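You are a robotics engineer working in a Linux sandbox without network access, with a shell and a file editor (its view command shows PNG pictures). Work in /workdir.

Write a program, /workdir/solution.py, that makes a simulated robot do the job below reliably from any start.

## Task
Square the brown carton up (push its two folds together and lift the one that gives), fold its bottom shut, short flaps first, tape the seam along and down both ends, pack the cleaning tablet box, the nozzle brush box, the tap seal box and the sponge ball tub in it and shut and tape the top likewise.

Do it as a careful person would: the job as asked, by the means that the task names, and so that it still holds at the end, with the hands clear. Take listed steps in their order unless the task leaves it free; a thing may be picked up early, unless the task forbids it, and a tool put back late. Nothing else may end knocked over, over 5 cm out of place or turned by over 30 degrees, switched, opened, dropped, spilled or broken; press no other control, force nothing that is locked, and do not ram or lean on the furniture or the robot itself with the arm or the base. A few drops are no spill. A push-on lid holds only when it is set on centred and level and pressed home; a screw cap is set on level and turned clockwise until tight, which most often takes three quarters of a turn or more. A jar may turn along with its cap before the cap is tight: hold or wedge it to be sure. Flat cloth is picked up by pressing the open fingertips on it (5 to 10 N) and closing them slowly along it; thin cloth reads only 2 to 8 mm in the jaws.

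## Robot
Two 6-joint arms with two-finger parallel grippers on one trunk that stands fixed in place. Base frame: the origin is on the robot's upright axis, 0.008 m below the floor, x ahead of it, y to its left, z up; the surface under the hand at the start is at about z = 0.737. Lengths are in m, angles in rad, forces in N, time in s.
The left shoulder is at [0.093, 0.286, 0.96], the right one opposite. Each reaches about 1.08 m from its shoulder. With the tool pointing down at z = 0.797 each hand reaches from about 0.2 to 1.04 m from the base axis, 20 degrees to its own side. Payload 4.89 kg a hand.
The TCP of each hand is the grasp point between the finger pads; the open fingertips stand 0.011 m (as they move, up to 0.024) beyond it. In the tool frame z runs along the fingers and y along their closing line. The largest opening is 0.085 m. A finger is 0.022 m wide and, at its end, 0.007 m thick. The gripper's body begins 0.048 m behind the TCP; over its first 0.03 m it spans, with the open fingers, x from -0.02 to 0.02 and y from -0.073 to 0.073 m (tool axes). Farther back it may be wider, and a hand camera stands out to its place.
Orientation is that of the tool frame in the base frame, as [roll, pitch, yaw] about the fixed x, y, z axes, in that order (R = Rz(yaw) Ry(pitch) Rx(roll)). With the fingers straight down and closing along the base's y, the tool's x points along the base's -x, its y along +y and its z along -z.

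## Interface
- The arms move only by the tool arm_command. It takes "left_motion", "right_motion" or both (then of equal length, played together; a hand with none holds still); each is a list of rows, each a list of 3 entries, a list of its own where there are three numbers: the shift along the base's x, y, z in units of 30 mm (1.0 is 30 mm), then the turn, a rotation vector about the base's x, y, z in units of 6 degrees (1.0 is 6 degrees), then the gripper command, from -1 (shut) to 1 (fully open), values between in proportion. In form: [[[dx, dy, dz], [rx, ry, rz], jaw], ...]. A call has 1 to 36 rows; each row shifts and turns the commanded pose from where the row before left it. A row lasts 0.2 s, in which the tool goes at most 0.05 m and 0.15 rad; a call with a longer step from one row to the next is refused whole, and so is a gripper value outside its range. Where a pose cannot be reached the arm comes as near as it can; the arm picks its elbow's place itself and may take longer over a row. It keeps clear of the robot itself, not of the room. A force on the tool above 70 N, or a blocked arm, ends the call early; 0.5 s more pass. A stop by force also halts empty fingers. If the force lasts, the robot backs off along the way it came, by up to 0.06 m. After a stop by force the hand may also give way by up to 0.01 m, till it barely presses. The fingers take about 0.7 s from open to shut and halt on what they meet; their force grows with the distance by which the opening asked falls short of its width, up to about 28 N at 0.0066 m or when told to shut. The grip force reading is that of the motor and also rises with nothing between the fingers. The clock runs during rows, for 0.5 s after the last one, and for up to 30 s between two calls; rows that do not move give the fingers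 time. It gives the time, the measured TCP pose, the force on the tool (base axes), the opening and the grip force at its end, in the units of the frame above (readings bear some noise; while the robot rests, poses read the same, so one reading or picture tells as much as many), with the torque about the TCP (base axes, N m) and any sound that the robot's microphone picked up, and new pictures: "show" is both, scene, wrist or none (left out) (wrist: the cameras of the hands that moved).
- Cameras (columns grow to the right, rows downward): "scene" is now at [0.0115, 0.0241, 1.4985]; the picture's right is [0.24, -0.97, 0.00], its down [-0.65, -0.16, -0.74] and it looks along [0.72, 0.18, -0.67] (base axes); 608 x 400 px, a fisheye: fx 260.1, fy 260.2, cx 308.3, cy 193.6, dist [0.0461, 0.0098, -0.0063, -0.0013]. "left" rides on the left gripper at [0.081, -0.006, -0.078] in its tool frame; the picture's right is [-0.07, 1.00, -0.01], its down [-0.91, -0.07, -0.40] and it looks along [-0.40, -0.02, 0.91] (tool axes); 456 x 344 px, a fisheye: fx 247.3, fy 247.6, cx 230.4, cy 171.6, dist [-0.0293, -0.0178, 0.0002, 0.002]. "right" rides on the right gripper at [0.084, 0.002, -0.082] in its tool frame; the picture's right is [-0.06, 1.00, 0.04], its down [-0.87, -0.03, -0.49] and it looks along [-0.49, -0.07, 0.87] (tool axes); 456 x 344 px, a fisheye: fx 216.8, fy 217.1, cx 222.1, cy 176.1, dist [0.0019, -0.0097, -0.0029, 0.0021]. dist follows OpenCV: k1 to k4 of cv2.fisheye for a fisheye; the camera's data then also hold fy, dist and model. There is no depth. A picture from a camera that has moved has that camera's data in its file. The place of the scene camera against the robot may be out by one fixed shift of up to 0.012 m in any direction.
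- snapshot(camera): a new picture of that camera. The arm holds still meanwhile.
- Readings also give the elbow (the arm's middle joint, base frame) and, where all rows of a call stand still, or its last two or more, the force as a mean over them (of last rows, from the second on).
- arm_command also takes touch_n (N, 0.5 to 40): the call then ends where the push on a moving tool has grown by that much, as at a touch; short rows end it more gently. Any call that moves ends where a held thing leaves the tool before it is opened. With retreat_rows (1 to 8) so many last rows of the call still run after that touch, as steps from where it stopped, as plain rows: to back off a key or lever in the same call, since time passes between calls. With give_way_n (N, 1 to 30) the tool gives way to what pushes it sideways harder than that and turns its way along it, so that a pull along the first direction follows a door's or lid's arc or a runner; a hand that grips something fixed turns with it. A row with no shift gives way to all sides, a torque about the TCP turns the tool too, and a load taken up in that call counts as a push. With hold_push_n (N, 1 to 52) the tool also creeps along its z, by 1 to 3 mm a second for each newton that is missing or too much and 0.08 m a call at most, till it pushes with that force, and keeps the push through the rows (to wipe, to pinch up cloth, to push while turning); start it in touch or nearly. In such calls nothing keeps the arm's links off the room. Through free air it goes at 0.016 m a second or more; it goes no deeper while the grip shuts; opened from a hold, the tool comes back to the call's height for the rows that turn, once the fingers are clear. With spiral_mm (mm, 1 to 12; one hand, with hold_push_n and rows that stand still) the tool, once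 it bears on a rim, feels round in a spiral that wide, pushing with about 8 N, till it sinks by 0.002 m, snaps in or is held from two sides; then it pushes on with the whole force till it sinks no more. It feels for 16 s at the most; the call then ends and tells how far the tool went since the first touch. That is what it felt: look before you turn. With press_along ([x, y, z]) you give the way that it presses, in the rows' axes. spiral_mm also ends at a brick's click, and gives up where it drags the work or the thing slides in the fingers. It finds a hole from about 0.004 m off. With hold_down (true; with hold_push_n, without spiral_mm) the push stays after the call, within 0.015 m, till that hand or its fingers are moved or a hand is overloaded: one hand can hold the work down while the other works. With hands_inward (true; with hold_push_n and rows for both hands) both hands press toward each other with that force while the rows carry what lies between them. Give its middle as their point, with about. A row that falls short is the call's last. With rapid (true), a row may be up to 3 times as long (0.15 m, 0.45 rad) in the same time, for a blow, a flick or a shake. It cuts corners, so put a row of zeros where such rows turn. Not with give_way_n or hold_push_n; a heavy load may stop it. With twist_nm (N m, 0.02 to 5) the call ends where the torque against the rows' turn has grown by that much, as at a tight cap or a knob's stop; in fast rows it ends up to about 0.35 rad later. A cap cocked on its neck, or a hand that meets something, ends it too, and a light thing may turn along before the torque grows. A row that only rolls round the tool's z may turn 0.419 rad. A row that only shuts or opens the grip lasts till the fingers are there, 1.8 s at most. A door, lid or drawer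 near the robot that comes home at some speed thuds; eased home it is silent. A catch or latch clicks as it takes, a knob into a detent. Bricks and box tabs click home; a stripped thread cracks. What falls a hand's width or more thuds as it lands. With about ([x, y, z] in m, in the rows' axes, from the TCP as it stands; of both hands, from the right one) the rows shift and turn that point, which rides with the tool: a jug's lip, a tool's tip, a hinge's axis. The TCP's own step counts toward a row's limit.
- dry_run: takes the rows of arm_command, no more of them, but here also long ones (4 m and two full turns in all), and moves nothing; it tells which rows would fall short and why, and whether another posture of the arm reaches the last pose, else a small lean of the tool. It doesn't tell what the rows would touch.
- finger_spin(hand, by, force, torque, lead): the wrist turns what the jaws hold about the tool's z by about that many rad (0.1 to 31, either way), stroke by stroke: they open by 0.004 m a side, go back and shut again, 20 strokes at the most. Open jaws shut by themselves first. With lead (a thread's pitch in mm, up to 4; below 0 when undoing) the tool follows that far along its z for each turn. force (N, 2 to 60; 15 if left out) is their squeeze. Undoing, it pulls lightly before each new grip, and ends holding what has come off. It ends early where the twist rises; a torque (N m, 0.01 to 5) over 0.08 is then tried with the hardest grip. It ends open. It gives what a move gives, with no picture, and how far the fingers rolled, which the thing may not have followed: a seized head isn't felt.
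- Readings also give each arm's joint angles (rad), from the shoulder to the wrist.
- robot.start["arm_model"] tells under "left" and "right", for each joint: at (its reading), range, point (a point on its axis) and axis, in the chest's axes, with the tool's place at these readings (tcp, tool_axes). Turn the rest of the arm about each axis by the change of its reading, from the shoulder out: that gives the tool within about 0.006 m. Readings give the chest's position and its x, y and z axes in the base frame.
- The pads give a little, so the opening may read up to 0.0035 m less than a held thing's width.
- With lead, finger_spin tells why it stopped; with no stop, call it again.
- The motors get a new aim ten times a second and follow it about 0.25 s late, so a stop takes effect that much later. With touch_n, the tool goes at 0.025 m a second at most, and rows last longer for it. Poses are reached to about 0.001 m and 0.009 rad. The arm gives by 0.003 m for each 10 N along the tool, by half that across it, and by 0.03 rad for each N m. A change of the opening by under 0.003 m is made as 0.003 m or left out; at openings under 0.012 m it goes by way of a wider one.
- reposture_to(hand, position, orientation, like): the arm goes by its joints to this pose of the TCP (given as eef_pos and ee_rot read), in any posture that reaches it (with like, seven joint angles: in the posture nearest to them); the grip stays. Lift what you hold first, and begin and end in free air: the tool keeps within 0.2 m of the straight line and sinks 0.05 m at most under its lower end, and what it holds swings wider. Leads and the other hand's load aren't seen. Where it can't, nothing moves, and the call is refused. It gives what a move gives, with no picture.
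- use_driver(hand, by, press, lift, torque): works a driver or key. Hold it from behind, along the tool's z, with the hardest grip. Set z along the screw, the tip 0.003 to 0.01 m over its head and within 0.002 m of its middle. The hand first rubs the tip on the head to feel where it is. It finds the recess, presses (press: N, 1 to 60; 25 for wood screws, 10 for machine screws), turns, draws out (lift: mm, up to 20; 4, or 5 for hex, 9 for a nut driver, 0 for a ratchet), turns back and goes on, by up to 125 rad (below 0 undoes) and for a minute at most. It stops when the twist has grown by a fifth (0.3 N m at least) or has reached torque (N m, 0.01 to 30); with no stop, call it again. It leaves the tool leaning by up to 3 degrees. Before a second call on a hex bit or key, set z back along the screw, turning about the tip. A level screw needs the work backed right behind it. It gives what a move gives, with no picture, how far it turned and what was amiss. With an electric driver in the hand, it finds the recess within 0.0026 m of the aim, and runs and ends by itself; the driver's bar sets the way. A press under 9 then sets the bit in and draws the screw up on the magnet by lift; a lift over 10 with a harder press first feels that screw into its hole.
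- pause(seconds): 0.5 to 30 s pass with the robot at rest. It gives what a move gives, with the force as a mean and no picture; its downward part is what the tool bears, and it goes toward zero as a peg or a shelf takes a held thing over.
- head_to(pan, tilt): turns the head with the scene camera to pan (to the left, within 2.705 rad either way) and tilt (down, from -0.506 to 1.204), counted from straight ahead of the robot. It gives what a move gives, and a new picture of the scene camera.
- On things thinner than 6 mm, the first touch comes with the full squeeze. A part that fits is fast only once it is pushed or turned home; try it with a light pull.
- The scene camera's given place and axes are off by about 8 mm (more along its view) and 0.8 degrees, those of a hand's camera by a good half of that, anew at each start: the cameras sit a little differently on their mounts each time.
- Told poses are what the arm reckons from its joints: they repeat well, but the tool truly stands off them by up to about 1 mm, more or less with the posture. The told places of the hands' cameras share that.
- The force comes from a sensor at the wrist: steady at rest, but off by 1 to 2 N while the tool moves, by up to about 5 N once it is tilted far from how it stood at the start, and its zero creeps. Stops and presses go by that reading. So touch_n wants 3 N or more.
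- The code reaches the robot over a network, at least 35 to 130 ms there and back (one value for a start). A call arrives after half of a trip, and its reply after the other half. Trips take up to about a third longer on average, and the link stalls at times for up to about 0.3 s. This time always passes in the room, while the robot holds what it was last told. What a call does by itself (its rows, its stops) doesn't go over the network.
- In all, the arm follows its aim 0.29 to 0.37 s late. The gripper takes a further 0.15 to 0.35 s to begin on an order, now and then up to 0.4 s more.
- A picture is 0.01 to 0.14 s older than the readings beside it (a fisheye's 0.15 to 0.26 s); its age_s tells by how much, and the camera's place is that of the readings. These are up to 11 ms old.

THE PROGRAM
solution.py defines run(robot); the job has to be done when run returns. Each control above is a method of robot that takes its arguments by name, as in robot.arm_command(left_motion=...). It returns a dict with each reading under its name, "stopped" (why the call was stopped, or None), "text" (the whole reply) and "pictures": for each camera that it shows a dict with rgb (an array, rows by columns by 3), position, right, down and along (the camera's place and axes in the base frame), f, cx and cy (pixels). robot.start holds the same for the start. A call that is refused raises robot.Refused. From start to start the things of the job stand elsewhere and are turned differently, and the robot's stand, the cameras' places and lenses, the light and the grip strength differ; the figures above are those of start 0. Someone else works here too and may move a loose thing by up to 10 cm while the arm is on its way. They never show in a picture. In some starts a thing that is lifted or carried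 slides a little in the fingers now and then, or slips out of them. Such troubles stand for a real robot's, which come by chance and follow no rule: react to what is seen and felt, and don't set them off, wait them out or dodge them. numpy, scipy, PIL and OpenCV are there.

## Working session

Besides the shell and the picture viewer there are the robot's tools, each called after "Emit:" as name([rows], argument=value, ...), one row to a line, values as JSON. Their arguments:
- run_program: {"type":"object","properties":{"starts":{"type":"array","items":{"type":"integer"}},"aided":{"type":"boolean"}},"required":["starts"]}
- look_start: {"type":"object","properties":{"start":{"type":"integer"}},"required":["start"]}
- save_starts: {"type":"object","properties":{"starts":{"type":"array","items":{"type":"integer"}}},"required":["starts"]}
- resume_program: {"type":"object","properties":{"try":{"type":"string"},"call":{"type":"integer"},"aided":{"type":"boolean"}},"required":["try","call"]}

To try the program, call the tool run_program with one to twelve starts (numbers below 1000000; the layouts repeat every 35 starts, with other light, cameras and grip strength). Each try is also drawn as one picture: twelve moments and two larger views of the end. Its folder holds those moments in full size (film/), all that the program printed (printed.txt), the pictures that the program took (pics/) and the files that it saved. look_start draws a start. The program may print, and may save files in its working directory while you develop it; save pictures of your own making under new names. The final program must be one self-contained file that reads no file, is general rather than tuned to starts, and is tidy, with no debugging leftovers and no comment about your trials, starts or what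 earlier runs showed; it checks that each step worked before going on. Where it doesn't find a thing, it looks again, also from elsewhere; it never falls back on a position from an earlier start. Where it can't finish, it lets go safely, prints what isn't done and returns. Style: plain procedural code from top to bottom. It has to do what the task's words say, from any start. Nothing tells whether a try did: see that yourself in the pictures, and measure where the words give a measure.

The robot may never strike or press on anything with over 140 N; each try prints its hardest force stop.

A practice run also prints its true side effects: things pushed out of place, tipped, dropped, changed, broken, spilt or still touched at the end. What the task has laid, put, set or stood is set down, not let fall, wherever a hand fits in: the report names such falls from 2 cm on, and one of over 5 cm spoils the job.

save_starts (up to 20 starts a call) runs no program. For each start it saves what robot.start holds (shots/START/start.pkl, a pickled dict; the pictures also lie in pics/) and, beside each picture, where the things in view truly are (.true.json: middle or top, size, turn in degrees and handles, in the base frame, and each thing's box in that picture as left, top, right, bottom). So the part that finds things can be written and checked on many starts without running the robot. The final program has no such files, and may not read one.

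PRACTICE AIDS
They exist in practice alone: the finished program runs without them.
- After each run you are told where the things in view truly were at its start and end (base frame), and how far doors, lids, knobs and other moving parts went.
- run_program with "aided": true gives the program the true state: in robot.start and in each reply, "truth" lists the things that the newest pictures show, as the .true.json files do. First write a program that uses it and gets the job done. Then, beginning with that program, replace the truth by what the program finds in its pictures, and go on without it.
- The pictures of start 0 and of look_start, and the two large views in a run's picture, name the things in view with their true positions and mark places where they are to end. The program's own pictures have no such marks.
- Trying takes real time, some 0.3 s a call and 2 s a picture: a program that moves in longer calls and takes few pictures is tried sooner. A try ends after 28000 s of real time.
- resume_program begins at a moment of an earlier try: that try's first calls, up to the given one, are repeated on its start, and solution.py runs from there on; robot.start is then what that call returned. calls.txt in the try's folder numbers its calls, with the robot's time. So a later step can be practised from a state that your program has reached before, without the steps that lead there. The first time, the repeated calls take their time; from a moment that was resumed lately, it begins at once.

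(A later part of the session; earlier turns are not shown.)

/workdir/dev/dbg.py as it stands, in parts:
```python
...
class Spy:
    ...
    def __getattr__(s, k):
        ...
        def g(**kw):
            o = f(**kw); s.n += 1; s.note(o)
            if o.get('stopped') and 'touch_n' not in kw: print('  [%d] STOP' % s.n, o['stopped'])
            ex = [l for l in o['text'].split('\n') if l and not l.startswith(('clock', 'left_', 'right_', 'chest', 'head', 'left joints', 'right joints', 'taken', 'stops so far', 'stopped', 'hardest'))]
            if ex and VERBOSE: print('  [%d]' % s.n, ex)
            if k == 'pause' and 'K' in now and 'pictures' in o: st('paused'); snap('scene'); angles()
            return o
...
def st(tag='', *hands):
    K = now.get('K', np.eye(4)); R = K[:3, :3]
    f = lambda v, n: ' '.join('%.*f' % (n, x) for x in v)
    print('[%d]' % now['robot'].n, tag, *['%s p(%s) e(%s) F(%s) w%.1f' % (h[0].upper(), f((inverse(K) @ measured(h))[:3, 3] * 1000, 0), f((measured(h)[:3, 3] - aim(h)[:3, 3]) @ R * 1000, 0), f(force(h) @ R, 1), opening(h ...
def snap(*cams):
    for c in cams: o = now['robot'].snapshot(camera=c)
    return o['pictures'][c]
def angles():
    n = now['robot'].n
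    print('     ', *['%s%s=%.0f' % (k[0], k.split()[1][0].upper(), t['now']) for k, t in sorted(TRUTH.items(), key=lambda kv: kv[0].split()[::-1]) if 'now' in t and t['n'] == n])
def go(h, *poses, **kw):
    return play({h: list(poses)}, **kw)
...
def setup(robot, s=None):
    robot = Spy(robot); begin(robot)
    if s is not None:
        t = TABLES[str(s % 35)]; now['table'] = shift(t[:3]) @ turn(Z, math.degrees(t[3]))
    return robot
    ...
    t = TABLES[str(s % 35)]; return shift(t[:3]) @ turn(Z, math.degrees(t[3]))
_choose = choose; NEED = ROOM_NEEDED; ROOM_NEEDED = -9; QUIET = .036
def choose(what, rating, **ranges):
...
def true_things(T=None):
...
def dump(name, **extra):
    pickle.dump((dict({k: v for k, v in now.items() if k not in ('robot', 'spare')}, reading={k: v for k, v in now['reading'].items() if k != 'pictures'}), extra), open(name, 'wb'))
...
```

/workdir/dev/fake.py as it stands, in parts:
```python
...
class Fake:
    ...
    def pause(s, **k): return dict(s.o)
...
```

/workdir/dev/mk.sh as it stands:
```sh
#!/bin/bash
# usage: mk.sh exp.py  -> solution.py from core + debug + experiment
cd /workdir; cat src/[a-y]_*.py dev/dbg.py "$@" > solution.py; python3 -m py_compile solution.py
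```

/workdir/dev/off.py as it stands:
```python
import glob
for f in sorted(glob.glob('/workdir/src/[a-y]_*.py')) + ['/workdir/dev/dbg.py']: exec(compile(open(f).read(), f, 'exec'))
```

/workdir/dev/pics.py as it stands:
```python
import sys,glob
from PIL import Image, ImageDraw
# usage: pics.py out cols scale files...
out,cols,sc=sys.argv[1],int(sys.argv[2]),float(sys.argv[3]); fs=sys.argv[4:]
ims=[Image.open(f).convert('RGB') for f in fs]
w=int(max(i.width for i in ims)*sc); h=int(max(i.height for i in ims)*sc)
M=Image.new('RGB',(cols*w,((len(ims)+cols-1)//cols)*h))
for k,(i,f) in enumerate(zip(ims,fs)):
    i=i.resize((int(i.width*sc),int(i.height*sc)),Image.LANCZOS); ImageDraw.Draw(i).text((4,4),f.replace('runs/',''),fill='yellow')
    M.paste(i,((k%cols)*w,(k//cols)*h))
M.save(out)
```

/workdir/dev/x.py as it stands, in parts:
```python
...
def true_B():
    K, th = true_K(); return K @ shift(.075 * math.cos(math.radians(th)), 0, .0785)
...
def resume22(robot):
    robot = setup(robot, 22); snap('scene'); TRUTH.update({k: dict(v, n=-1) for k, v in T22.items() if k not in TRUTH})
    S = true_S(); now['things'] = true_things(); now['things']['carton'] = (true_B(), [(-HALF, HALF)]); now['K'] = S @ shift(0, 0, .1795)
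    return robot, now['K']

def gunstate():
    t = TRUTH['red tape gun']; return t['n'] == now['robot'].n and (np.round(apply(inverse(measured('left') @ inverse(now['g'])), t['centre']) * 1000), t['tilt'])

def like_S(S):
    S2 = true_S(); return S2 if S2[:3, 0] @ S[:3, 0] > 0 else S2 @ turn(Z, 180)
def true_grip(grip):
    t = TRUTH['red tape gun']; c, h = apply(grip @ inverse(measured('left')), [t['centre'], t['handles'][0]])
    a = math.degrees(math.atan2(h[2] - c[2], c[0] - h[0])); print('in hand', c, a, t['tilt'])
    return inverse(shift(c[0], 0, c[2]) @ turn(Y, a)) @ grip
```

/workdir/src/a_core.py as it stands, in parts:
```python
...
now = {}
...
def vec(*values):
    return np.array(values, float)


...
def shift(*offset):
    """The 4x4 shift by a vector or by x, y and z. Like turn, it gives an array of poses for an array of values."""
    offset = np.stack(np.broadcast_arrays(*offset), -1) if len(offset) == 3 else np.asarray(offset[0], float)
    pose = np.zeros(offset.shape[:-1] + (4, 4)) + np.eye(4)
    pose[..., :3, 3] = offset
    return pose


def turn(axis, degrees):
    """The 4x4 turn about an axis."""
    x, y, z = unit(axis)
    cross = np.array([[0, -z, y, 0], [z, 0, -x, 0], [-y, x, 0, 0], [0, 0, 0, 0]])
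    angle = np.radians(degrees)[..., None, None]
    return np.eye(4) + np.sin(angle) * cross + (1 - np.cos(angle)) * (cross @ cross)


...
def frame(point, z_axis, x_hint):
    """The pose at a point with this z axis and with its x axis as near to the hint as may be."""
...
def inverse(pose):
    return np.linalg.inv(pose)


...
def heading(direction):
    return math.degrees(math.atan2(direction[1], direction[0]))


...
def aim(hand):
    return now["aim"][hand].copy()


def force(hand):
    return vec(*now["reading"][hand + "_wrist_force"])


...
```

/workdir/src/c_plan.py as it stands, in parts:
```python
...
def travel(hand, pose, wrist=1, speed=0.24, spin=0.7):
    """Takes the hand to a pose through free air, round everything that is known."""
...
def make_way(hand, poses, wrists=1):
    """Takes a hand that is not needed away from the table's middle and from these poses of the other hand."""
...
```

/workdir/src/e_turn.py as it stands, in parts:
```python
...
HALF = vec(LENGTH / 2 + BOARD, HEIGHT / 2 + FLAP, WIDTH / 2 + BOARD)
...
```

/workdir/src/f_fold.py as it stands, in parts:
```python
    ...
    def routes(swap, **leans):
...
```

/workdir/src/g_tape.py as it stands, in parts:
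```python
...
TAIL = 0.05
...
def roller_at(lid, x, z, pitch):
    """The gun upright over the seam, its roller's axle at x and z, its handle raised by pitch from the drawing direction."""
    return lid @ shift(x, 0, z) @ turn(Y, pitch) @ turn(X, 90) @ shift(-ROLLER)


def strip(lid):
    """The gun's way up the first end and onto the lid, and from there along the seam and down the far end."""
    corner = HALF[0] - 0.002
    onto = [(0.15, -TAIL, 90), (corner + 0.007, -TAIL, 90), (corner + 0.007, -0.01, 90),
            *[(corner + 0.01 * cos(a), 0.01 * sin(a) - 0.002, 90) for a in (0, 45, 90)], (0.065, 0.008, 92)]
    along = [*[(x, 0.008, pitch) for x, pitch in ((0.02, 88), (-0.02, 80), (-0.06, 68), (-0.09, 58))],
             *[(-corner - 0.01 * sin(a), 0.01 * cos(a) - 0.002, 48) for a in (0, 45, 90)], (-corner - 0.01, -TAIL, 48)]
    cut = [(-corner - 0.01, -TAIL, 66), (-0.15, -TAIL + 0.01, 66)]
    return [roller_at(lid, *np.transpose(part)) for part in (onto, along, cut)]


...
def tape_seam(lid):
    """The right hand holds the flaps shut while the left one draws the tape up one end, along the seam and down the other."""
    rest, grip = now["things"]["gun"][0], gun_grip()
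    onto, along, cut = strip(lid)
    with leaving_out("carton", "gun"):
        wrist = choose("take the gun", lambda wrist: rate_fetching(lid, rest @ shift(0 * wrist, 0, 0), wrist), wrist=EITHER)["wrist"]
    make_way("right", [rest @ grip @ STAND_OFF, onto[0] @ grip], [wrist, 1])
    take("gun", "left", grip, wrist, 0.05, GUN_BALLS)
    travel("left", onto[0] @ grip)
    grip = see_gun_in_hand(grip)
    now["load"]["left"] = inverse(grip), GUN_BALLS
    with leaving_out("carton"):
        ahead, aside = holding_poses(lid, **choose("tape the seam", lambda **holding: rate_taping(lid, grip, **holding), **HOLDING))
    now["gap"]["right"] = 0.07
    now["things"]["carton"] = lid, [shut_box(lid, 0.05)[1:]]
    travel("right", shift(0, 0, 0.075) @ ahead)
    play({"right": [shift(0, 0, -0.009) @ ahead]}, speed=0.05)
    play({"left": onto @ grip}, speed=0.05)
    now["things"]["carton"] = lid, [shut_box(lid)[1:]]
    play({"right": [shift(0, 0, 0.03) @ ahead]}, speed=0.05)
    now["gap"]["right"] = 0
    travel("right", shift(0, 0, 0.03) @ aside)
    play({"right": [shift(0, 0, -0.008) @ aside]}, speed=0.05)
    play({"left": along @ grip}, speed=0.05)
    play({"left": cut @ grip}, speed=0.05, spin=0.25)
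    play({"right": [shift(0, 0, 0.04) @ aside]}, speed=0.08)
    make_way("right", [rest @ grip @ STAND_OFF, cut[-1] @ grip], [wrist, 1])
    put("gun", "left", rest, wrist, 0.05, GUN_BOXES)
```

Emit:
resume_program(try="029_start22", call=14, aided=true)

```text
start 22: the program crashed; ended at 312 s after 82 calls; force stops 0; side effects: parcel gun is still touched; picture: runs/056_start22/film.png
truly, at the start (base frame, m): brown carton middle [0.558, -0.098, 0.73], turned -117.0 degrees; cleaning tablet box middle [0.842, 0.036, 0.745], turned 64.0 degrees; brown carton inside top [0.518, -0.078, 0.807], turned -117.0 degrees; nozzle brush box middle [0.618, 0.096, 0.742], turned 154.0 degrees; tap seal box middle [0.765, 0.122, 0.742], turned 70.0 degrees; sponge ball tub middle [0.654, 0.258, 0.745], turned -111.0 degrees; brown carton back top flap middle [0.569, -0.272, 0.739], turned to 0.0 degrees (shut 90.0, open 0.0); brown carton front top flap middle [0.637, -0.138, 0.73], turned to 0.0 degrees (shut 90.0, open 0.0); brown carton left top flap middle [0.65, -0.105, 0.737], turned to 0.0 degrees (shut 90.0, open 0.0); brown carton back wall middle [0.49, -0.232, 0.739], turned to 178.0 degrees (shut 90.0, open 0.0); brown carton left wall middle [0.574, -0.067, 0.737], turned to 2.0 degrees (shut 90.0, open 0.0); brown carton back bottom flap middle [0.411, -0.192, 0.739], turned to 0.0 degrees (shut 90.0, open 0.0); brown carton front bottom flap middle [0.479, -0.058, 0.73], turned to 0.0 degrees (shut 90.0, open 0.0); brown carton left bottom flap middle [0.498, -0.028, 0.737], turned to 0.0 degrees (shut 90.0, open 0.0); carton leaflet middle [0.908, -0.309, 0.861], turned -123.0 degrees; red tape gun middle [0.48, -0.425, 0.757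], turned -30.0 degrees
truly, at the end (base frame, m): brown carton middle [0.485, -0.1, 0.855], turned -178.0 degrees; cleaning tablet box middle [0.842, 0.036, 0.745], turned 64.0 degrees; brown carton inside top [0.488, -0.177, 0.899], turned -178.0 degrees; nozzle brush box middle [0.618, 0.096, 0.742], turned 154.0 degrees; tap seal box middle [0.765, 0.122, 0.742], turned 70.0 degrees; sponge ball tub middle [0.654, 0.258, 0.745], turned -111.0 degrees; red tape gun middle [0.637, -0.131, 1.022], turned 123.0 degrees; brown carton left bottom flap middle [0.558, -0.173, 0.901], turned to 90.2 degrees (shut 90.0, open 0.0); brown carton front bottom flap middle [0.486, -0.139, 0.905], turned to 90.4 degrees (shut 90.0, open 0.0); brown carton back bottom flap middle [0.483, -0.216, 0.905], turned to 90.3 degrees (shut 90.0, open 0.0); brown carton back wall middle [0.484, -0.254, 0.855], turned to 92.6 degrees (shut 90.0, open 0.0); brown carton right bottom flap middle [0.411, -0.182, 0.901], turned to 90.6 degrees (shut 90.0, open 0.0); brown carton front top flap middle [0.485, -0.101, 0.766], turned to 0.3 degrees (shut 90.0, open 0.0); carton leaflet middle [0.908, -0.309, 0.861], turned -123.0 degrees; brown carton right wall middle [0.373, -0.182, 0.855], turned to 87.4 degrees (shut 90.0, open 0.0); brown carton right top flap middle [0.373, -0.182, 0.77], turned to 0.0 degrees (shut 90.0, open 0.0)
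truly, parts that move: brown carton back top flap turns from 90 (shut) to 0 (open) degrees: 0 at the start, 0 to 1.2 on the way, 1.2 at the end; brown carton front top flap turns from 90 (shut) to 0 (open) degrees: 0 at the start, 0 to 0.7 on the way, 0.3 at the end; brown carton left top flap turns from 90 (shut) to 0 (open) degrees: 0 at the start, 0 to 0 on the way, -0 at the end; brown carton back wall turns from 90 (shut) to 0 (open) degrees: 178 at the start, 87.7 to 178 on the way, 92.6 at the end; brown carton left wall turns from 90 (shut) to 0 (open) degrees: 2 at the start, 2 to 92.3 on the way, 88.8 at the end; brown carton back bottom flap turns from 90 (shut) to 0 (open) degrees: 0 at the start, -1.9 to 90.3 on the way, 90.3 at the end; brown carton front bottom flap turns from 90 (shut) to 0 (open) degrees: 0 at the start, 0 to 90.4 on the way, 90.4 at the end; brown carton left bottom flap turns from 90 (shut) to 0 (open) degrees: 0 at the start, 0 to 147.8 on the way, 90.2 at the end
 0l.work=0.012@1
  [52] model: ['left lim 0.003']
  [55] model: ['left lim 0.002']
  [56] model: ['left lim 0.002']
  [57] model: ['left lim 0.002']
in hand [ 0.0018  0.0011 -0.0011] 0.13910871836286975 90
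[64]  L p(152 -0 151) e(1 0 2) F(1.5 -0.4 -4.9) w22.1
      gun (array([-0.,  1.,  0.]), 90) box [ -9.   5. -53.] [90.3, 90.3]
  [65] ['heard: rip']
[66]  L p(106 -1 209) e(1 -0 3) F(2.6 -0.0 0.3) w22.1
      gun (array([-0.,  0.,  0.]), 90) box [ -9.   5. -53.] [90.3, 90.3]
  [67] STOP stopped in row 4 (right hand): the held thing left the tool; the commanded pose is now the measured one
  [71] ['heard: rip, rip, rip, rip']
[72]  L p(-166 -2 196) e(1 -1 2) F(3.0 1.3 2.1) w22.1
      gun (array([-0.,  0., -1.]), 90) box [ -9.   6. -53.] [90.2, 90.2]
  [73] ['heard: rip']
[74]  L p(-229 -3 175) e(1 -2 6) F(1.0 1.8 13.8) w22.1
      gun (array([-0.,  1., -0.]), 90) box [ -9.   6. -53.] [90.2, 90.2]
  [75] ['heard: rip']
[76]  L p(-228 -3 126) e(2 -2 6) F(1.4 3.3 13.6) w35.6
      gun (array([-8., 18.,  2.]), 72) box [ -9.   5. -53.] [90.4, 90.3]
  [77] ['heard: snap']
[78]  L p(-172 -3 144) e(1 -2 -1) F(2.3 -2.5 -4.4) w22.1
      gun (array([-6.,  0., 34.]), 58) box [ -9.   6. -53.] [90.4, 90.3]
[80]  L p(-200 -2 156) e(0 -1 0) F(2.4 -0.2 -5.3) w22.1
      gun (array([-6.,  0., 34.]), 58) box [ -9.   6. -53.] [90.4, 90.3]
  way left 0.035 None 0.0s [ 0.37  0.75  0.97  1.76  0.69 -0.97] [ 1.09  0.88  1.63  3.28  1.68 -3.03] [ 0.006 -0.006] [58 22]
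  way left 0.018 None 0.0s [ 0.37  0.75  0.97  1.76  0.69 -0.97] [ 1.09  0.88  1.63  3.28  1.68 -3.03] [ 0.006 -0.006] [58 22]
Traceback (most recent call last):
  File "solution.py", line 1065, in run
    tape_seam(F); make_way('left', [aim('right')]); snap('scene'); angles()
    ~~~~~~~~~^^^
  File "solution.py", line 873, in tape_seam
    put("gun", "left", rest, wrist, 0.05, GUN_BOXES)
    ~~~^^^^^^^^^^^^^^^^^^^^^^^^^^^^^^^^^^^^^^^^^^^^^
  File "solution.py", line 665, in put
    travel(hand, shift(rise[-1]) @ pose, wrist, speed=0.2, spin=0.6)
    ~~~~~~^^^^^^^^^^^^^^^^^^^^^^^^^^^^^^^^^^^^^^^^^^^^^^^^^^^^^^^^^^
  File "solution.py", line 566, in travel
    raise RuntimeError(f"the {hand} hand has no free way to where it has to go")
RuntimeError: the left hand has no free way to where it has to go
```

```bash
cd /workdir && grep -v paused runs/056_start22/printed.txt | head -24 | cut -c1-200; sed -n '60,80p' runs/056_start22/calls.txt | tr '\n' ';'; python3 dev/pics.py dev/v.png 3 1 $(ls runs/056_start22/pics/*.png | tail -9)
```

```text
  plan lay the gun ready 0.019 (0s) x=0.12 y=0.08 yaw=-23 wrist=1 | 0l.room=0.019@1 0l.work=0.019@1 0l.joints=0.020@1
stand [0.11 0.3  0.  ] -176.48896312020565 rest [ 0.3848 -0.3718  0.757 ] -53.28542833968414
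  plan move the carton 0.035 (0s) side=1 first=-1 last=-1 camer=-1 about=1 along=-0.05 slant=49 | 0l.room=0.031@0 0l.joints=-0.080@0 0l.wrist=-0.022@0 1l.room=0.021@0 1l.reach=-0.008@1 1l.joints=-0.01
[-0.0013 -0.0008] -0.2 90.2
      bB=0 fB=0 lB=97 rB=96 fT=0 lT=-0 rT=0 bW=91 lW=89 rW=89
[ 0.0085 -0.0004] -0.1 89.0
      bB=0 fB=0 lB=148 rB=149 fT=0 lT=-0 rT=0 bW=91 lW=89 rW=89
[ 0.0086 -0.0004] -0.1 89.0
  plan fold the flaps 0.028 (2s) swap=1 lx0=15 lx1=17 ly0=-2 ly1=-25 lspin=85 rx0=17 rx1=18 ry0=0.16 ry1=25 rspin=88 | 0b.arms=0.028@8
      bB=85 fB=86 lB=90 rB=90 bT=0 fT=0 lT=-0 bW=91 lW=89 rW=89
[ 0.0084 -0.0034] -1.2 88.8
  plan take the gun 0.012 (0s) wrist=1 | 0l.room=0.019@1 0l.work=0.012@1
  [52] model: ['left lim 0.003']
  [55] model: ['left lim 0.002']
  [56] model: ['left lim 0.002']
  [57] model: ['left lim 0.002']
in hand [ 0.0018  0.0011 -0.0011] 0.13910871836286975 90
[64]  L p(152 -0 151) e(1 0 2) F(1.5 -0.4 -4.9) w22.1
      gun (array([-0.,  1.,  0.]), 90) box [ -9.   5. -53.] [90.3, 90.3]
  [65] ['heard: rip']
[66]  L p(106 -1 209) e(1 -0 3) F(2.6 -0.0 0.3) w22.1
      gun (array([-0.,  0.,  0.]), 90) box [ -9.   5. -53.] [90.3, 90.3]
  [67] STOP stopped in row 4 (right hand): the held thing left the tool; the commanded pose is now the measured one
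  [71] ['heard: rip, rip, rip, rip']
60 208.9 s arm_command;61 221.7 s pause;62 221.7 s snapshot;63 224.1 s arm_command;64 224.1 s snapshot;65 229.9 s arm_command;66 238.6 s arm_command;67 246.5 s arm_command;68 252.8 s arm_command;69 254.3 s arm_command;70 256.3 s arm_command;71 257.6 s arm_command;72 265.7 s arm_command;73 266.7 s arm_command;74 266.8 s snapshot;75 272.7 s arm_command;76 275.9 s arm_command;77 277.6 s arm_command;78 277.7 s snapshot;79 280.6 s arm_command;80 280.7 s snapshot;
```

View /workdir/dev/v.png

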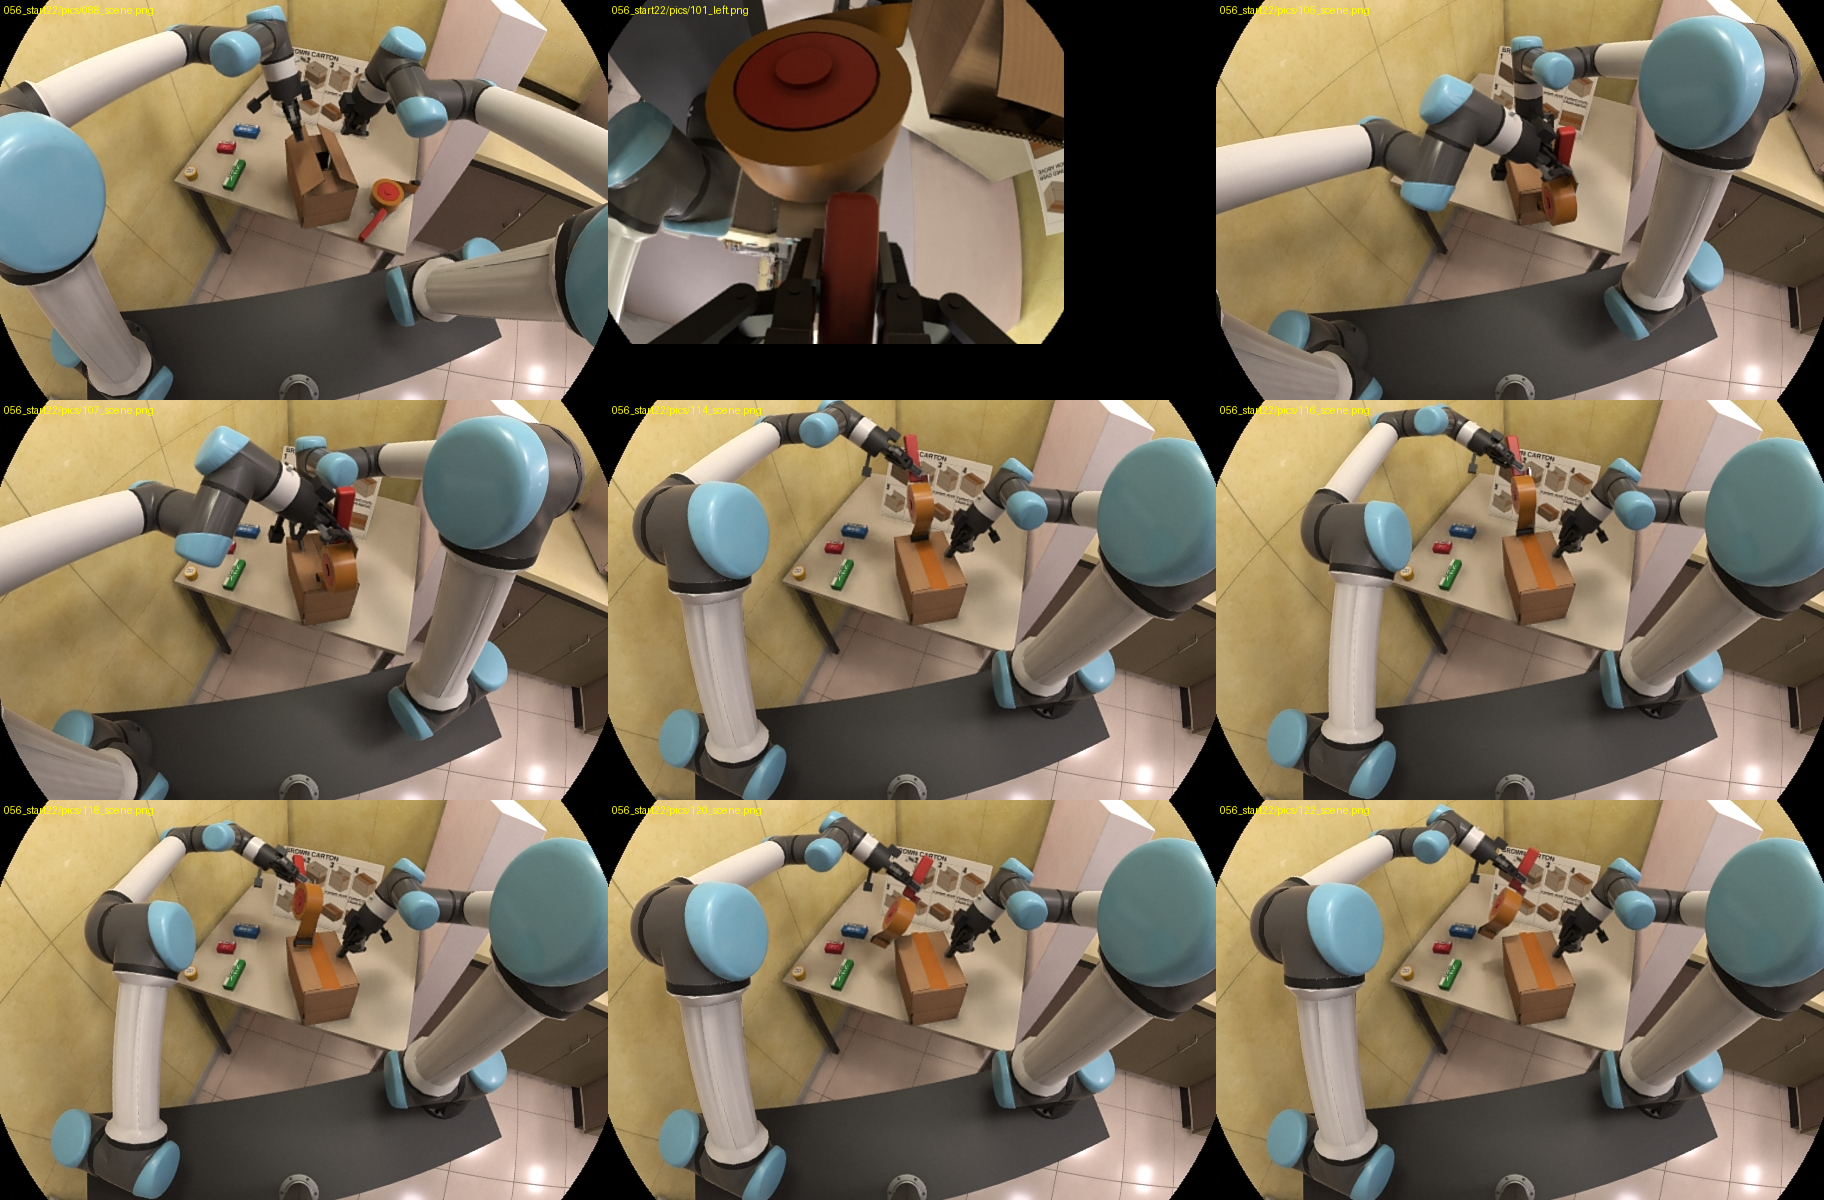

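```bash
cd /workdir && cat >> src/a_core.py <<'E'


def feel(hand):
    """The force on the resting hand, as a mean over a moment."""
    now["reading"] = now["robot"].pause(seconds=0.5)
    return force(hand)


def press(hand, direction, newtons, give, free, reach):
    """Edges the hand along a direction till it pushes with that force. Returns how far it went.

    Give is how far hand and work yield for each newton, and free is the force that the hand felt before it touched."""
    gone = 0.0
    for _ in range(8):
        missing = newtons - (free - feel(hand)) @ direction
        if abs(missing) < 0.25 * newtons:
            return gone
        gone += missing * give
        if abs(gone) > reach:
            break
        play({hand: [shift(missing * give * direction) @ aim(hand)]}, speed=0.03)
    raise RuntimeError(f"the {hand} hand does not feel the carton where it should be")
E
python3 - <<'E'
p='/workdir/src/g_tape.py'; s=open(p).read()
a=s.index("    corner = HALF[0] - 0.002"); b=s.index("    return [roller_at(lid, *np.transpose")
s=s[:a]+'''    end = HALF[0]
    onto = [(end + x, z, 90) for x, z in ((0.04, -TAIL), (0.004, -TAIL), (0.004, -0.008), (0.009, 0.003), (0.005, 0.012),
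                                          (-0.004, 0.009), (-0.05, 0.009))]
    along = [*[(x, 0.009, pitch) for x, pitch in ((0.02, 88), (-0.02, 80), (-0.06, 68))],
             *[(-end - x, z, 48) for x, z in ((-0.003, 0.007), (0.009, 0.005), (0.014, -0.004), (0.006, -0.011), (0.006, -TAIL))]]
    cut = [(-end - 0.008, -TAIL, 66), (-end - 0.04, -TAIL + 0.01, 66)]
'''+s[b:]
s=s.replace('''    play({"left": onto @ grip}, speed=0.05)
''','''    lid = see_lid(lid)
    free = feel("left")
    play({"left": strip(lid)[0][:2] @ grip}, speed=0.04)
    lid = lid @ shift(-press("left", -lid[:3, 0], 4, 0.002, free, 0.02), 0, 0)
    play({"left": strip(lid)[0][2:6] @ grip}, speed=0.04)
    grip = shift(press("left", -Z, 6, 0.0005, free, 0.012), 0, 0) @ grip
    onto, along, cut = strip(lid)
    play({"left": onto[6:] @ grip}, speed=0.05)
''')
open(p,'w').write(s)
p='/workdir/dev/dbg.py'; s=open(p).read()
s=s.replace("if k == 'pause' and 'K' in now","if k == 'pause' and kw['seconds'] > 1 and 'K' in now")
open(p,'w').write(s)
E
cat >> dev/x.py <<'E'
def see_gun_in_hand(grip):
    snap('left'); now['g'] = true_grip(grip); return now['g']
def relid(F, h):
    snap('scene'); F = now['K'] = like_S(F) @ shift(0, 0, h); now['things']['carton'] = (true_B(), [(-HALF, HALF)]); return F
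E
cat > dev/e8.py <<'E'
def see_lid(F):
    snap('scene'); d = (inverse(F) @ like_S(F)); print('lid off', d[:2, 3], heading(d[:3, 0])); return F @ shift(0, d[1, 3], 0) @ turn(Z, heading(d[:3, 0]))
_play2 = play
def play(routes, *a, **kw):
    if 'g' in now and list(routes) == ['left'] and kw.get('speed', 1) <= .05 and now['load']['left']:
        P = np.array(routes['left']); F = now['K']
        for part in {8: ([0, 1, 2, 3], [4, 5], [6], [7])}.get(len(P), [list(range(len(P)))]):
            _play2({'left': P[part]}, *a, **kw); st('', 'left')
        return
    return _play2(routes, *a, **kw)
def put(*a, **k):
    snap('scene'); print(gunstate(), (inverse(now['K']) @ true_B())[:3, 3]); go('left', shift(0, 0, .1) @ aim('left'))
def run(robot):
    robot, F = resume22(robot); now['things']['gun'] = true_things()['gun']
    if F[0, 0] > 0: F = now['K'] = F @ turn(Z, 180)
    tape_seam(F); V = F @ frame(vec(-.19, 0.03, .06), vec(.4, -.2, -1), -X); make_way('left', [V]); travel('right', V); snap('right', 'scene'); angles()
E
dev/mk.sh dev/x.py dev/e8.py
```

```text
(no output)
```

Emit:
resume_program(try="056_start22", call=64, aided=true)

```text
start 22: the program crashed; ended at 224 s after 1 calls; force stops 0; side effects: none; picture: runs/057_start22/film.png
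truly, at the start (base frame, m): brown carton middle [0.558, -0.098, 0.73], turned -117.0 degrees; cleaning tablet box middle [0.842, 0.036, 0.745], turned 64.0 degrees; brown carton inside top [0.518, -0.078, 0.807], turned -117.0 degrees; nozzle brush box middle [0.618, 0.096, 0.742], turned 154.0 degrees; tap seal box middle [0.765, 0.122, 0.742], turned 70.0 degrees; sponge ball tub middle [0.654, 0.258, 0.745], turned -111.0 degrees; brown carton back top flap middle [0.569, -0.272, 0.739], turned to 0.0 degrees (shut 90.0, open 0.0); brown carton front top flap middle [0.637, -0.138, 0.73], turned to 0.0 degrees (shut 90.0, open 0.0); brown carton left top flap middle [0.65, -0.105, 0.737], turned to 0.0 degrees (shut 90.0, open 0.0); brown carton back wall middle [0.49, -0.232, 0.739], turned to 178.0 degrees (shut 90.0, open 0.0); brown carton left wall middle [0.574, -0.067, 0.737], turned to 2.0 degrees (shut 90.0, open 0.0); brown carton back bottom flap middle [0.411, -0.192, 0.739], turned to 0.0 degrees (shut 90.0, open 0.0); brown carton front bottom flap middle [0.479, -0.058, 0.73], turned to 0.0 degrees (shut 90.0, open 0.0); brown carton left bottom flap middle [0.498, -0.028, 0.737], turned to 0.0 degrees (shut 90.0, open 0.0); carton leaflet middle [0.908, -0.309, 0.861], turned -123.0 degrees; red tape gun middle [0.48, -0.425, 0.757], turned -30.0 degrees
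truly, at the end (base frame, m): brown carton middle [0.474, -0.095, 0.855], turned -178.0 degrees; cleaning tablet box middle [0.842, 0.036, 0.745], turned 64.0 degrees; brown carton inside top [0.477, -0.171, 0.899], turned -178.0 degrees; nozzle brush box middle [0.618, 0.096, 0.742], turned 154.0 degrees; tap seal box middle [0.765, 0.122, 0.742], turned 70.0 degrees; sponge ball tub middle [0.654, 0.258, 0.745], turned -111.0 degrees; brown carton front bottom flap middle [0.475, -0.124, 0.93], turned to 50.7 degrees (shut 90.0, open 0.0); brown carton back bottom flap middle [0.476, -0.219, 0.93], turned to 49.6 degrees (shut 90.0, open 0.0); brown carton left bottom flap middle [0.549, -0.168, 0.902], turned to 89.5 degrees (shut 90.0, open 0.0); brown carton right bottom flap middle [0.402, -0.175, 0.901], turned to 90.4 degrees (shut 90.0, open 0.0); brown carton back wall middle [0.477, -0.248, 0.855], turned to 91.2 degrees (shut 90.0, open 0.0); brown carton right wall middle [0.364, -0.176, 0.855], turned to 88.8 degrees (shut 90.0, open 0.0); brown carton left wall middle [0.587, -0.167, 0.855], turned to 88.8 degrees (shut 90.0, open 0.0); brown carton front top flap middle [0.474, -0.095, 0.766], turned to 0.4 degrees (shut 90.0, open 0.0); brown carton back top flap middle [0.477, -0.248, 0.766], turned to 0.4 degrees (shut 90.0, open 0.0); brown carton right top flap middle [0.364, -0.176, 0.77], turned to 0.0 degrees (shut 90.0, open 0.0)
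truly, parts that move: brown carton back top flap turns from 90 (shut) to 0 (open) degrees: 0 at the start, 0 to 0.5 on the way, 0.4 at the end; brown carton front top flap turns from 90 (shut) to 0 (open) degrees: 0 at the start, 0 to 0.4 on the way, 0.4 at the end; brown carton left top flap turns from 90 (shut) to 0 (open) degrees: 0 at the start, 0 to 0 on the way, -0 at the end; brown carton back wall turns from 90 (shut) to 0 (open) degrees: 178 at the start, 87.7 to 178 on the way, 91.2 at the end; brown carton left wall turns from 90 (shut) to 0 (open) degrees: 2 at the start, 2 to 92.3 on the way, 88.8 at the end; brown carton back bottom flap turns from 90 (shut) to 0 (open) degrees: 0 at the start, -1.9 to 84.8 on the way, 49.6 at the end; brown carton front bottom flap turns from 90 (shut) to 0 (open) degrees: 0 at the start, 0 to 86.4 on the way, 50.7 at the end; brown carton left bottom flap turns from 90 (shut) to 0 (open) degrees: 0 at the start, 0 to 147.8 on the way, 89.5 at the end
  plan take the gun -0.009 (0s) wrist=-1 | 0l.shoulder=-0.004@0 0l.work=-0.007@1 0l.reach=-0.009@1
Traceback (most recent call last):
  File "solution.py", line 1092, in run
    tape_seam(F); V = F @ frame(vec(-.19, 0.03, .06), vec(.4, -.2, -1), -X); make_way('left', [V]); travel('right', V); snap('right', 'scene'); angles()
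    ~~~~~~~~~^^^
  File "solution.py", line 873, in tape_seam
    wrist = choose("take the gun", lambda wrist: rate_fetching(lid, rest @ shift(0 * wrist, 0, 0), wrist), wrist=EITHER)["wrist"]
            ~~~~~~^^^^^^^^^^^^^^^^^^^^^^^^^^^^^^^^^^^^^^^^^^^^^^^^^^^^^^^^^^^^^^^^^^^^^^^^^^^^^^^^^^^^^^^^^^^^^^^^^^^^^^
  File "solution.py", line 1000, in choose
    if m < NEED: raise RuntimeError('no room to ' + what)
                 ^^^^^^^^^^^^^^^^^^^^^^^^^^^^^^^^^^^^^^^^
RuntimeError: no room to take the gun
```

```bash
cd /workdir && sed -i "s/now\['things'\]\['gun'\] = true_things()\['gun'\]/now['things']['gun'] = shift(.3848, -.3718, .757) @ turn(Z, -53.3), GUN_BOXES/" dev/e8.py && sed -i 's/NEED = ROOM_NEEDED;/NEED = .004;/' dev/dbg.py && sed -i "s/    snap('left'); now\['g'\] = true_grip(grip);/    snap('left'); now['g'] = true_grip(grip); snap('scene'); print('box', (inverse(now['K']) @ true_B())[:3, 3]);/" dev/x.py && dev/mk.sh dev/x.py dev/e8.py
```

```text
(no output)
```

Emit:
resume_program(try="056_start22", call=64, aided=true)

```text
start 22: the program crashed; ended at 334 s after 38 calls; force stops 0; side effects: parcel gun is still touched; picture: runs/058_start22/film.png
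truly, at the start (base frame, m): brown carton middle [0.558, -0.098, 0.73], turned -117.0 degrees; cleaning tablet box middle [0.842, 0.036, 0.745], turned 64.0 degrees; brown carton inside top [0.518, -0.078, 0.807], turned -117.0 degrees; nozzle brush box middle [0.618, 0.096, 0.742], turned 154.0 degrees; tap seal box middle [0.765, 0.122, 0.742], turned 70.0 degrees; sponge ball tub middle [0.654, 0.258, 0.745], turned -111.0 degrees; brown carton back top flap middle [0.569, -0.272, 0.739], turned to 0.0 degrees (shut 90.0, open 0.0); brown carton front top flap middle [0.637, -0.138, 0.73], turned to 0.0 degrees (shut 90.0, open 0.0); brown carton left top flap middle [0.65, -0.105, 0.737], turned to 0.0 degrees (shut 90.0, open 0.0); brown carton back wall middle [0.49, -0.232, 0.739], turned to 178.0 degrees (shut 90.0, open 0.0); brown carton left wall middle [0.574, -0.067, 0.737], turned to 2.0 degrees (shut 90.0, open 0.0); brown carton back bottom flap middle [0.411, -0.192, 0.739], turned to 0.0 degrees (shut 90.0, open 0.0); brown carton front bottom flap middle [0.479, -0.058, 0.73], turned to 0.0 degrees (shut 90.0, open 0.0); brown carton left bottom flap middle [0.498, -0.028, 0.737], turned to 0.0 degrees (shut 90.0, open 0.0); carton leaflet middle [0.908, -0.309, 0.861], turned -123.0 degrees; red tape gun middle [0.48, -0.425, 0.757], turned -30.0 degrees
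truly, at the end (base frame, m): brown carton middle [0.497, -0.1, 0.855], turned -176.0 degrees; cleaning tablet box middle [0.842, 0.036, 0.745], turned 64.0 degrees; brown carton inside top [0.503, -0.176, 0.899], turned -176.0 degrees; nozzle brush box middle [0.618, 0.096, 0.742], turned 154.0 degrees; tap seal box middle [0.765, 0.122, 0.742], turned 70.0 degrees; sponge ball tub middle [0.654, 0.258, 0.745], turned -111.0 degrees; red tape gun middle [0.419, 0.34, 1.139], turned -98.0 degrees; brown carton right bottom flap middle [0.426, -0.183, 0.902], turned to 90.0 degrees (shut 90.0, open 0.0); brown carton back bottom flap middle [0.499, -0.215, 0.905], turned to 90.3 degrees (shut 90.0, open 0.0); brown carton front bottom flap middle [0.5, -0.138, 0.905], turned to 90.3 degrees (shut 90.0, open 0.0); brown carton right wall middle [0.388, -0.184, 0.855], turned to 87.5 degrees (shut 90.0, open 0.0); brown carton left bottom flap middle [0.573, -0.17, 0.902], turned to 90.0 degrees (shut 90.0, open 0.0); brown carton back wall middle [0.502, -0.253, 0.855], turned to 92.5 degrees (shut 90.0, open 0.0)
truly, parts that move: brown carton back top flap turns from 90 (shut) to 0 (open) degrees: 0 at the start, -2 to 0.6 on the way, -0.8 at the end; brown carton front top flap turns from 90 (shut) to 0 (open) degrees: 0 at the start, 0 to 1.7 on the way, 0.5 at the end; brown carton left top flap turns from 90 (shut) to 0 (open) degrees: 0 at the start, 0 to 0 on the way, -0 at the end; brown carton back wall turns from 90 (shut) to 0 (open) degrees: 178 at the start, 91.2 to 178 on the way, 92.5 at the end; brown carton left wall turns from 90 (shut) to 0 (open) degrees: 2 at the start, 2 to 88.8 on the way, 88.8 at the end; brown carton back bottom flap turns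 from 90 (shut) to 0 (open) degrees: 0 at the start, 0 to 90.3 on the way, 90.3 at the end; brown carton front bottom flap turns from 90 (shut) to 0 (open) degrees: 0 at the start, 0 to 90.3 on the way, 90.3 at the end; brown carton left bottom flap turns from 90 (shut) to 0 (open) degrees: 0 at the start, 0 to 90.3 on the way, 90 at the end
  plan take the gun 0.012 (0s) wrist=1 | 0l.room=0.019@1 0l.work=0.012@1
  [3] model: ['left lim 0.003']
  [6] model: ['left lim 0.002']
  [7] model: ['left lim 0.002']
  [8] model: ['left lim 0.002']
in hand [0.     0.0014 0.0008] -0.15505086045636607 90
box [-0.0092  0.0049 -0.0528]
lid off [-0.0092  0.0054] 0.0032493192635260526
[17]  L p(151 7 147) e(0 1 0) F(2.0 -0.2 -5.9) w22.4
[19]  L p(144 7 148) e(1 1 1) F(5.1 -0.1 -5.2) w22.4
  [21] ['heard: rip']
[21]  L p(136 7 208) e(1 1 1) F(4.9 0.5 -0.8) w22.4
  [23] ['heard: rip']
[23]  L p(89 6 209) e(0 0 3) F(3.0 -0.0 2.2) w22.4
  [24] STOP stopped in row 4 (right hand): the held thing left the tool; the commanded pose is now the measured one
  [28] ['heard: rip, rip, rip, rip']
[28]  L p(-226 5 178) e(-0 -1 2) F(3.8 1.4 3.2) w22.1
  [29] model: ['left reach 0.011']
[29]  L p(-244 6 165) e(-2 -0 1) F(2.6 0.8 -4.8) w22.4
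  [30] ['heard: rip']
[30]  L p(-240 4 165) e(-6 -2 8) F(-11.2 2.9 9.4) w22.1
[31]  L p(-240 2 141) e(-6 -4 23) F(-21.2 1.7 40.7) w22.4
[32]  L p(-208 7 164) e(3 1 10) F(8.1 3.1 15.2) w25.5
(array([-17.,   3.,  -1.]), 88) [-0.0163  0.0043 -0.0449]
  [37] ['heard: snap']
Traceback (most recent call last):
  File "solution.py", line 1092, in run
    tape_seam(F); V = F @ frame(vec(-.19, 0.03, .06), vec(.4, -.2, -1), -X); make_way('left', [V]); travel('right', V); snap('right', 'scene'); angles()
                                                                                                    ~~~~~~^^^^^^^^^^^^
  File "solution.py", line 584, in travel
    raise RuntimeError(f"the {hand} hand cannot reach where it has to go")
RuntimeError: the right hand cannot reach where it has to go
```

```bash
cd /workdir && cat > dev/e9.py <<'E'
def run(robot):
    robot = setup(robot, 22); now['things'] = true_things(); h = 'right'
    G = now['things']['gun'][0]; pics = []
    for x, y, z, sp in ((.14, -.04, .075, 0), (.14, -.04, .075, -50)):
        V = G @ shift(x, y, z) @ turn(Z, sp) @ turn(Y, -25) @ frame((0, 0, 0), -Z, X) @ shift(-.084, 0, .04)
        V = shift(0, 0, .05) @ V
        travel(h, V); pics.append(snap(h))
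    pickle.dump((G, pics), open('nose.pkl', 'wb'))
E
dev/mk.sh dev/x.py dev/e9.py;  python3 dev/pics.py dev/v.png 2 1.5 $(ls runs/058_start22/pics/*.png | tail -1) runs/058_start22/film/09*
```

```text
(no output)
```

View /workdir/dev/v.png

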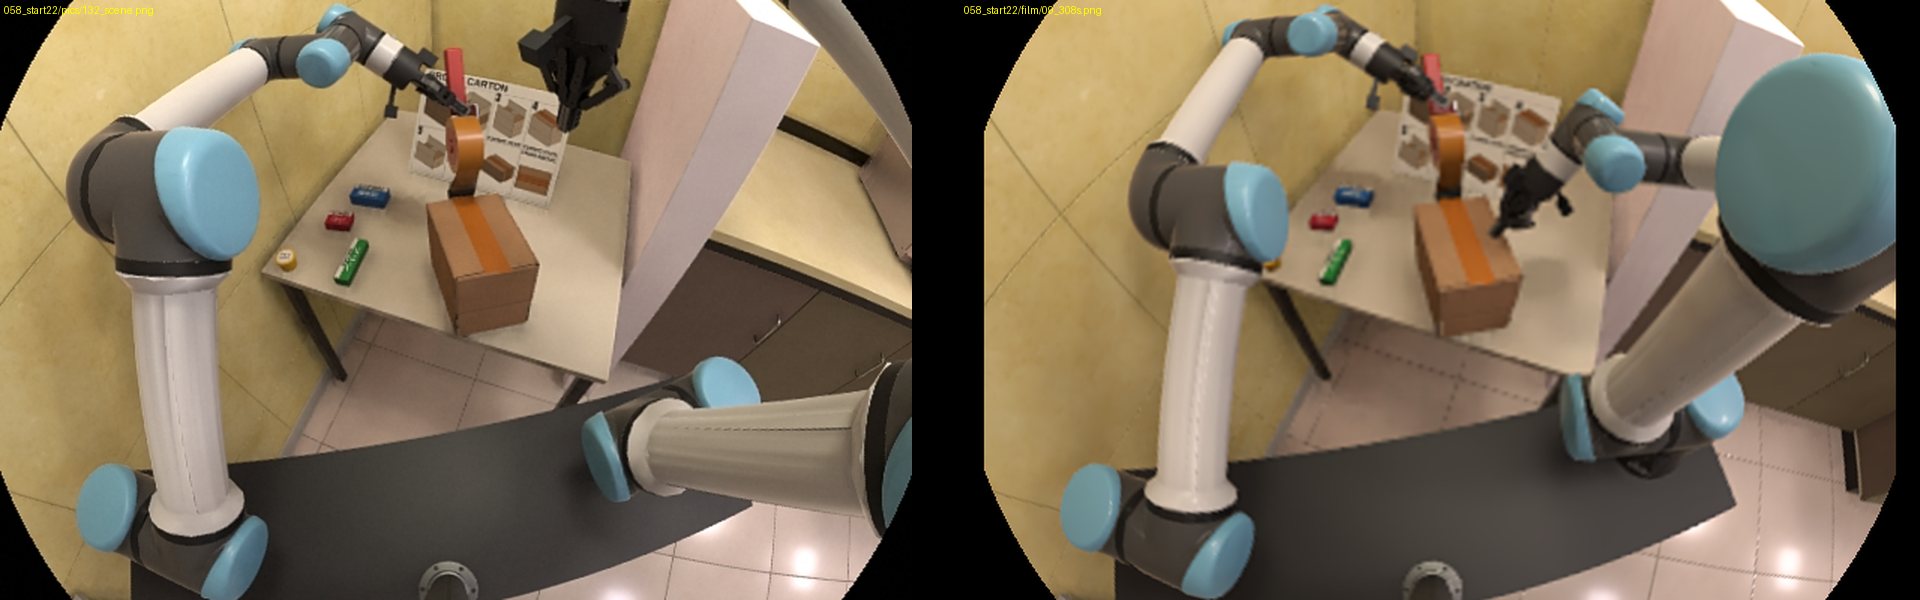

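Emit:
run_program(starts=[22], aided=true)

```text
start 22: the program crashed; ended at 0 s after 0 calls; force stops 0; side effects: none; picture: runs/059_start22/film.png
truly, at the start (base frame, m): brown carton middle [0.558, -0.098, 0.73], turned -117.0 degrees; cleaning tablet box middle [0.842, 0.036, 0.745], turned 64.0 degrees; brown carton inside top [0.518, -0.078, 0.807], turned -117.0 degrees; nozzle brush box middle [0.618, 0.096, 0.742], turned 154.0 degrees; tap seal box middle [0.765, 0.122, 0.742], turned 70.0 degrees; sponge ball tub middle [0.654, 0.258, 0.745], turned -111.0 degrees; brown carton back top flap middle [0.569, -0.272, 0.739], turned to 0.0 degrees (shut 90.0, open 0.0); brown carton front top flap middle [0.637, -0.138, 0.73], turned to 0.0 degrees (shut 90.0, open 0.0); brown carton left top flap middle [0.65, -0.105, 0.737], turned to 0.0 degrees (shut 90.0, open 0.0); brown carton back wall middle [0.49, -0.232, 0.739], turned to 178.0 degrees (shut 90.0, open 0.0); brown carton left wall middle [0.574, -0.067, 0.737], turned to 2.0 degrees (shut 90.0, open 0.0); brown carton back bottom flap middle [0.411, -0.192, 0.739], turned to 0.0 degrees (shut 90.0, open 0.0); brown carton front bottom flap middle [0.479, -0.058, 0.73], turned to 0.0 degrees (shut 90.0, open 0.0); brown carton left bottom flap middle [0.498, -0.028, 0.737], turned to 0.0 degrees (shut 90.0, open 0.0); carton leaflet middle [0.908, -0.309, 0.861], turned -123.0 degrees; red tape gun middle [0.48, -0.425, 0.757], turned -30.0 degrees
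truly, at the end (base frame, m): brown carton middle [0.558, -0.098, 0.73], turned -117.0 degrees; cleaning tablet box middle [0.842, 0.036, 0.745], turned 64.0 degrees; brown carton inside top [0.518, -0.078, 0.807], turned -117.0 degrees; nozzle brush box middle [0.618, 0.096, 0.742], turned 154.0 degrees; tap seal box middle [0.765, 0.122, 0.742], turned 70.0 degrees; sponge ball tub middle [0.654, 0.258, 0.745], turned -111.0 degrees; brown carton back top flap middle [0.569, -0.272, 0.739], turned to 0.0 degrees (shut 90.0, open 0.0); brown carton front top flap middle [0.637, -0.138, 0.73], turned to 0.0 degrees (shut 90.0, open 0.0); brown carton left top flap middle [0.65, -0.105, 0.737], turned to 0.0 degrees (shut 90.0, open 0.0); brown carton back wall middle [0.49, -0.232, 0.739], turned to 178.0 degrees (shut 90.0, open 0.0); brown carton left wall middle [0.574, -0.067, 0.737], turned to 2.0 degrees (shut 90.0, open 0.0); brown carton back bottom flap middle [0.411, -0.192, 0.739], turned to 0.0 degrees (shut 90.0, open 0.0); brown carton front bottom flap middle [0.479, -0.058, 0.73], turned to 0.0 degrees (shut 90.0, open 0.0); brown carton left bottom flap middle [0.498, -0.028, 0.737], turned to 0.0 degrees (shut 90.0, open 0.0); carton leaflet middle [0.908, -0.309, 0.861], turned -123.0 degrees; red tape gun middle [0.48, -0.425, 0.757], turned -30.0 degrees
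truly, parts that move: brown carton back top flap turns from 90 (shut) to 0 (open) degrees: 0 at the start, 0 to 0 on the way, 0 at the end; brown carton front top flap turns from 90 (shut) to 0 (open) degrees: 0 at the start, 0 to 0 on the way, 0 at the end; brown carton left top flap turns from 90 (shut) to 0 (open) degrees: 0 at the start, 0 to 0 on the way, 0 at the end; brown carton back wall turns from 90 (shut) to 0 (open) degrees: 178 at the start, 178 to 178 on the way, 178 at the end; brown carton left wall turns from 90 (shut) to 0 (open) degrees: 2 at the start, 2 to 2 on the way, 2 at the end; brown carton back bottom flap turns from 90 (shut) to 0 (open) degrees: 0 at the start, 0 to 0 on the way, 0 at the end; brown carton front bottom flap turns from 90 (shut) to 0 (open) degrees: 0 at the start, 0 to 0 on the way, 0 at the end; brown carton left bottom flap turns from 90 (shut) to 0 (open) degrees: 0 at the start, 0 to 0 on the way, 0 at the end
Traceback (most recent call last):
  File "solution.py", line 1083, in run
    travel(h, V); pics.append(snap(h))
    ~~~~~~^^^^^^
  File "solution.py", line 584, in travel
    raise RuntimeError(f"the {hand} hand cannot reach where it has to go")
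RuntimeError: the right hand cannot reach where it has to go
```

```bash
cd /workdir && ls runs/046_start22/pics/*.png | tail -12 | tr '\n' ' '; ls runs/051_start22/pics/*right.png | head -8 | tr '\n' ' '; python3 dev/pics.py dev/v.png 3 1.2 $(ls runs/046_start22/pics/*.png | tail -5)  $(ls runs/051_start22/pics/*right.png | sed -n 4p)
```

```text
runs/046_start22/pics/105_right.png runs/046_start22/pics/106_scene.png runs/046_start22/pics/109_scene.png runs/046_start22/pics/111_scene.png runs/046_start22/pics/113_scene.png runs/046_start22/pics/115_scene.png runs/046_start22/pics/116_left.png runs/046_start22/pics/118_left.png runs/046_start22/pics/124_scene.png runs/046_start22/pics/125_right.png runs/051_start22/pics/000_right.png runs/051_start22/pics/007_right.png runs/051_start22/pics/010_right.png runs/051_start22/pics/013_right.png runs/051_start22/pics/018_right.png runs/051_start22/pics/021_right.png runs/051_start22/pics/024_right.png runs/051_start22/pics/029_right.png 
```

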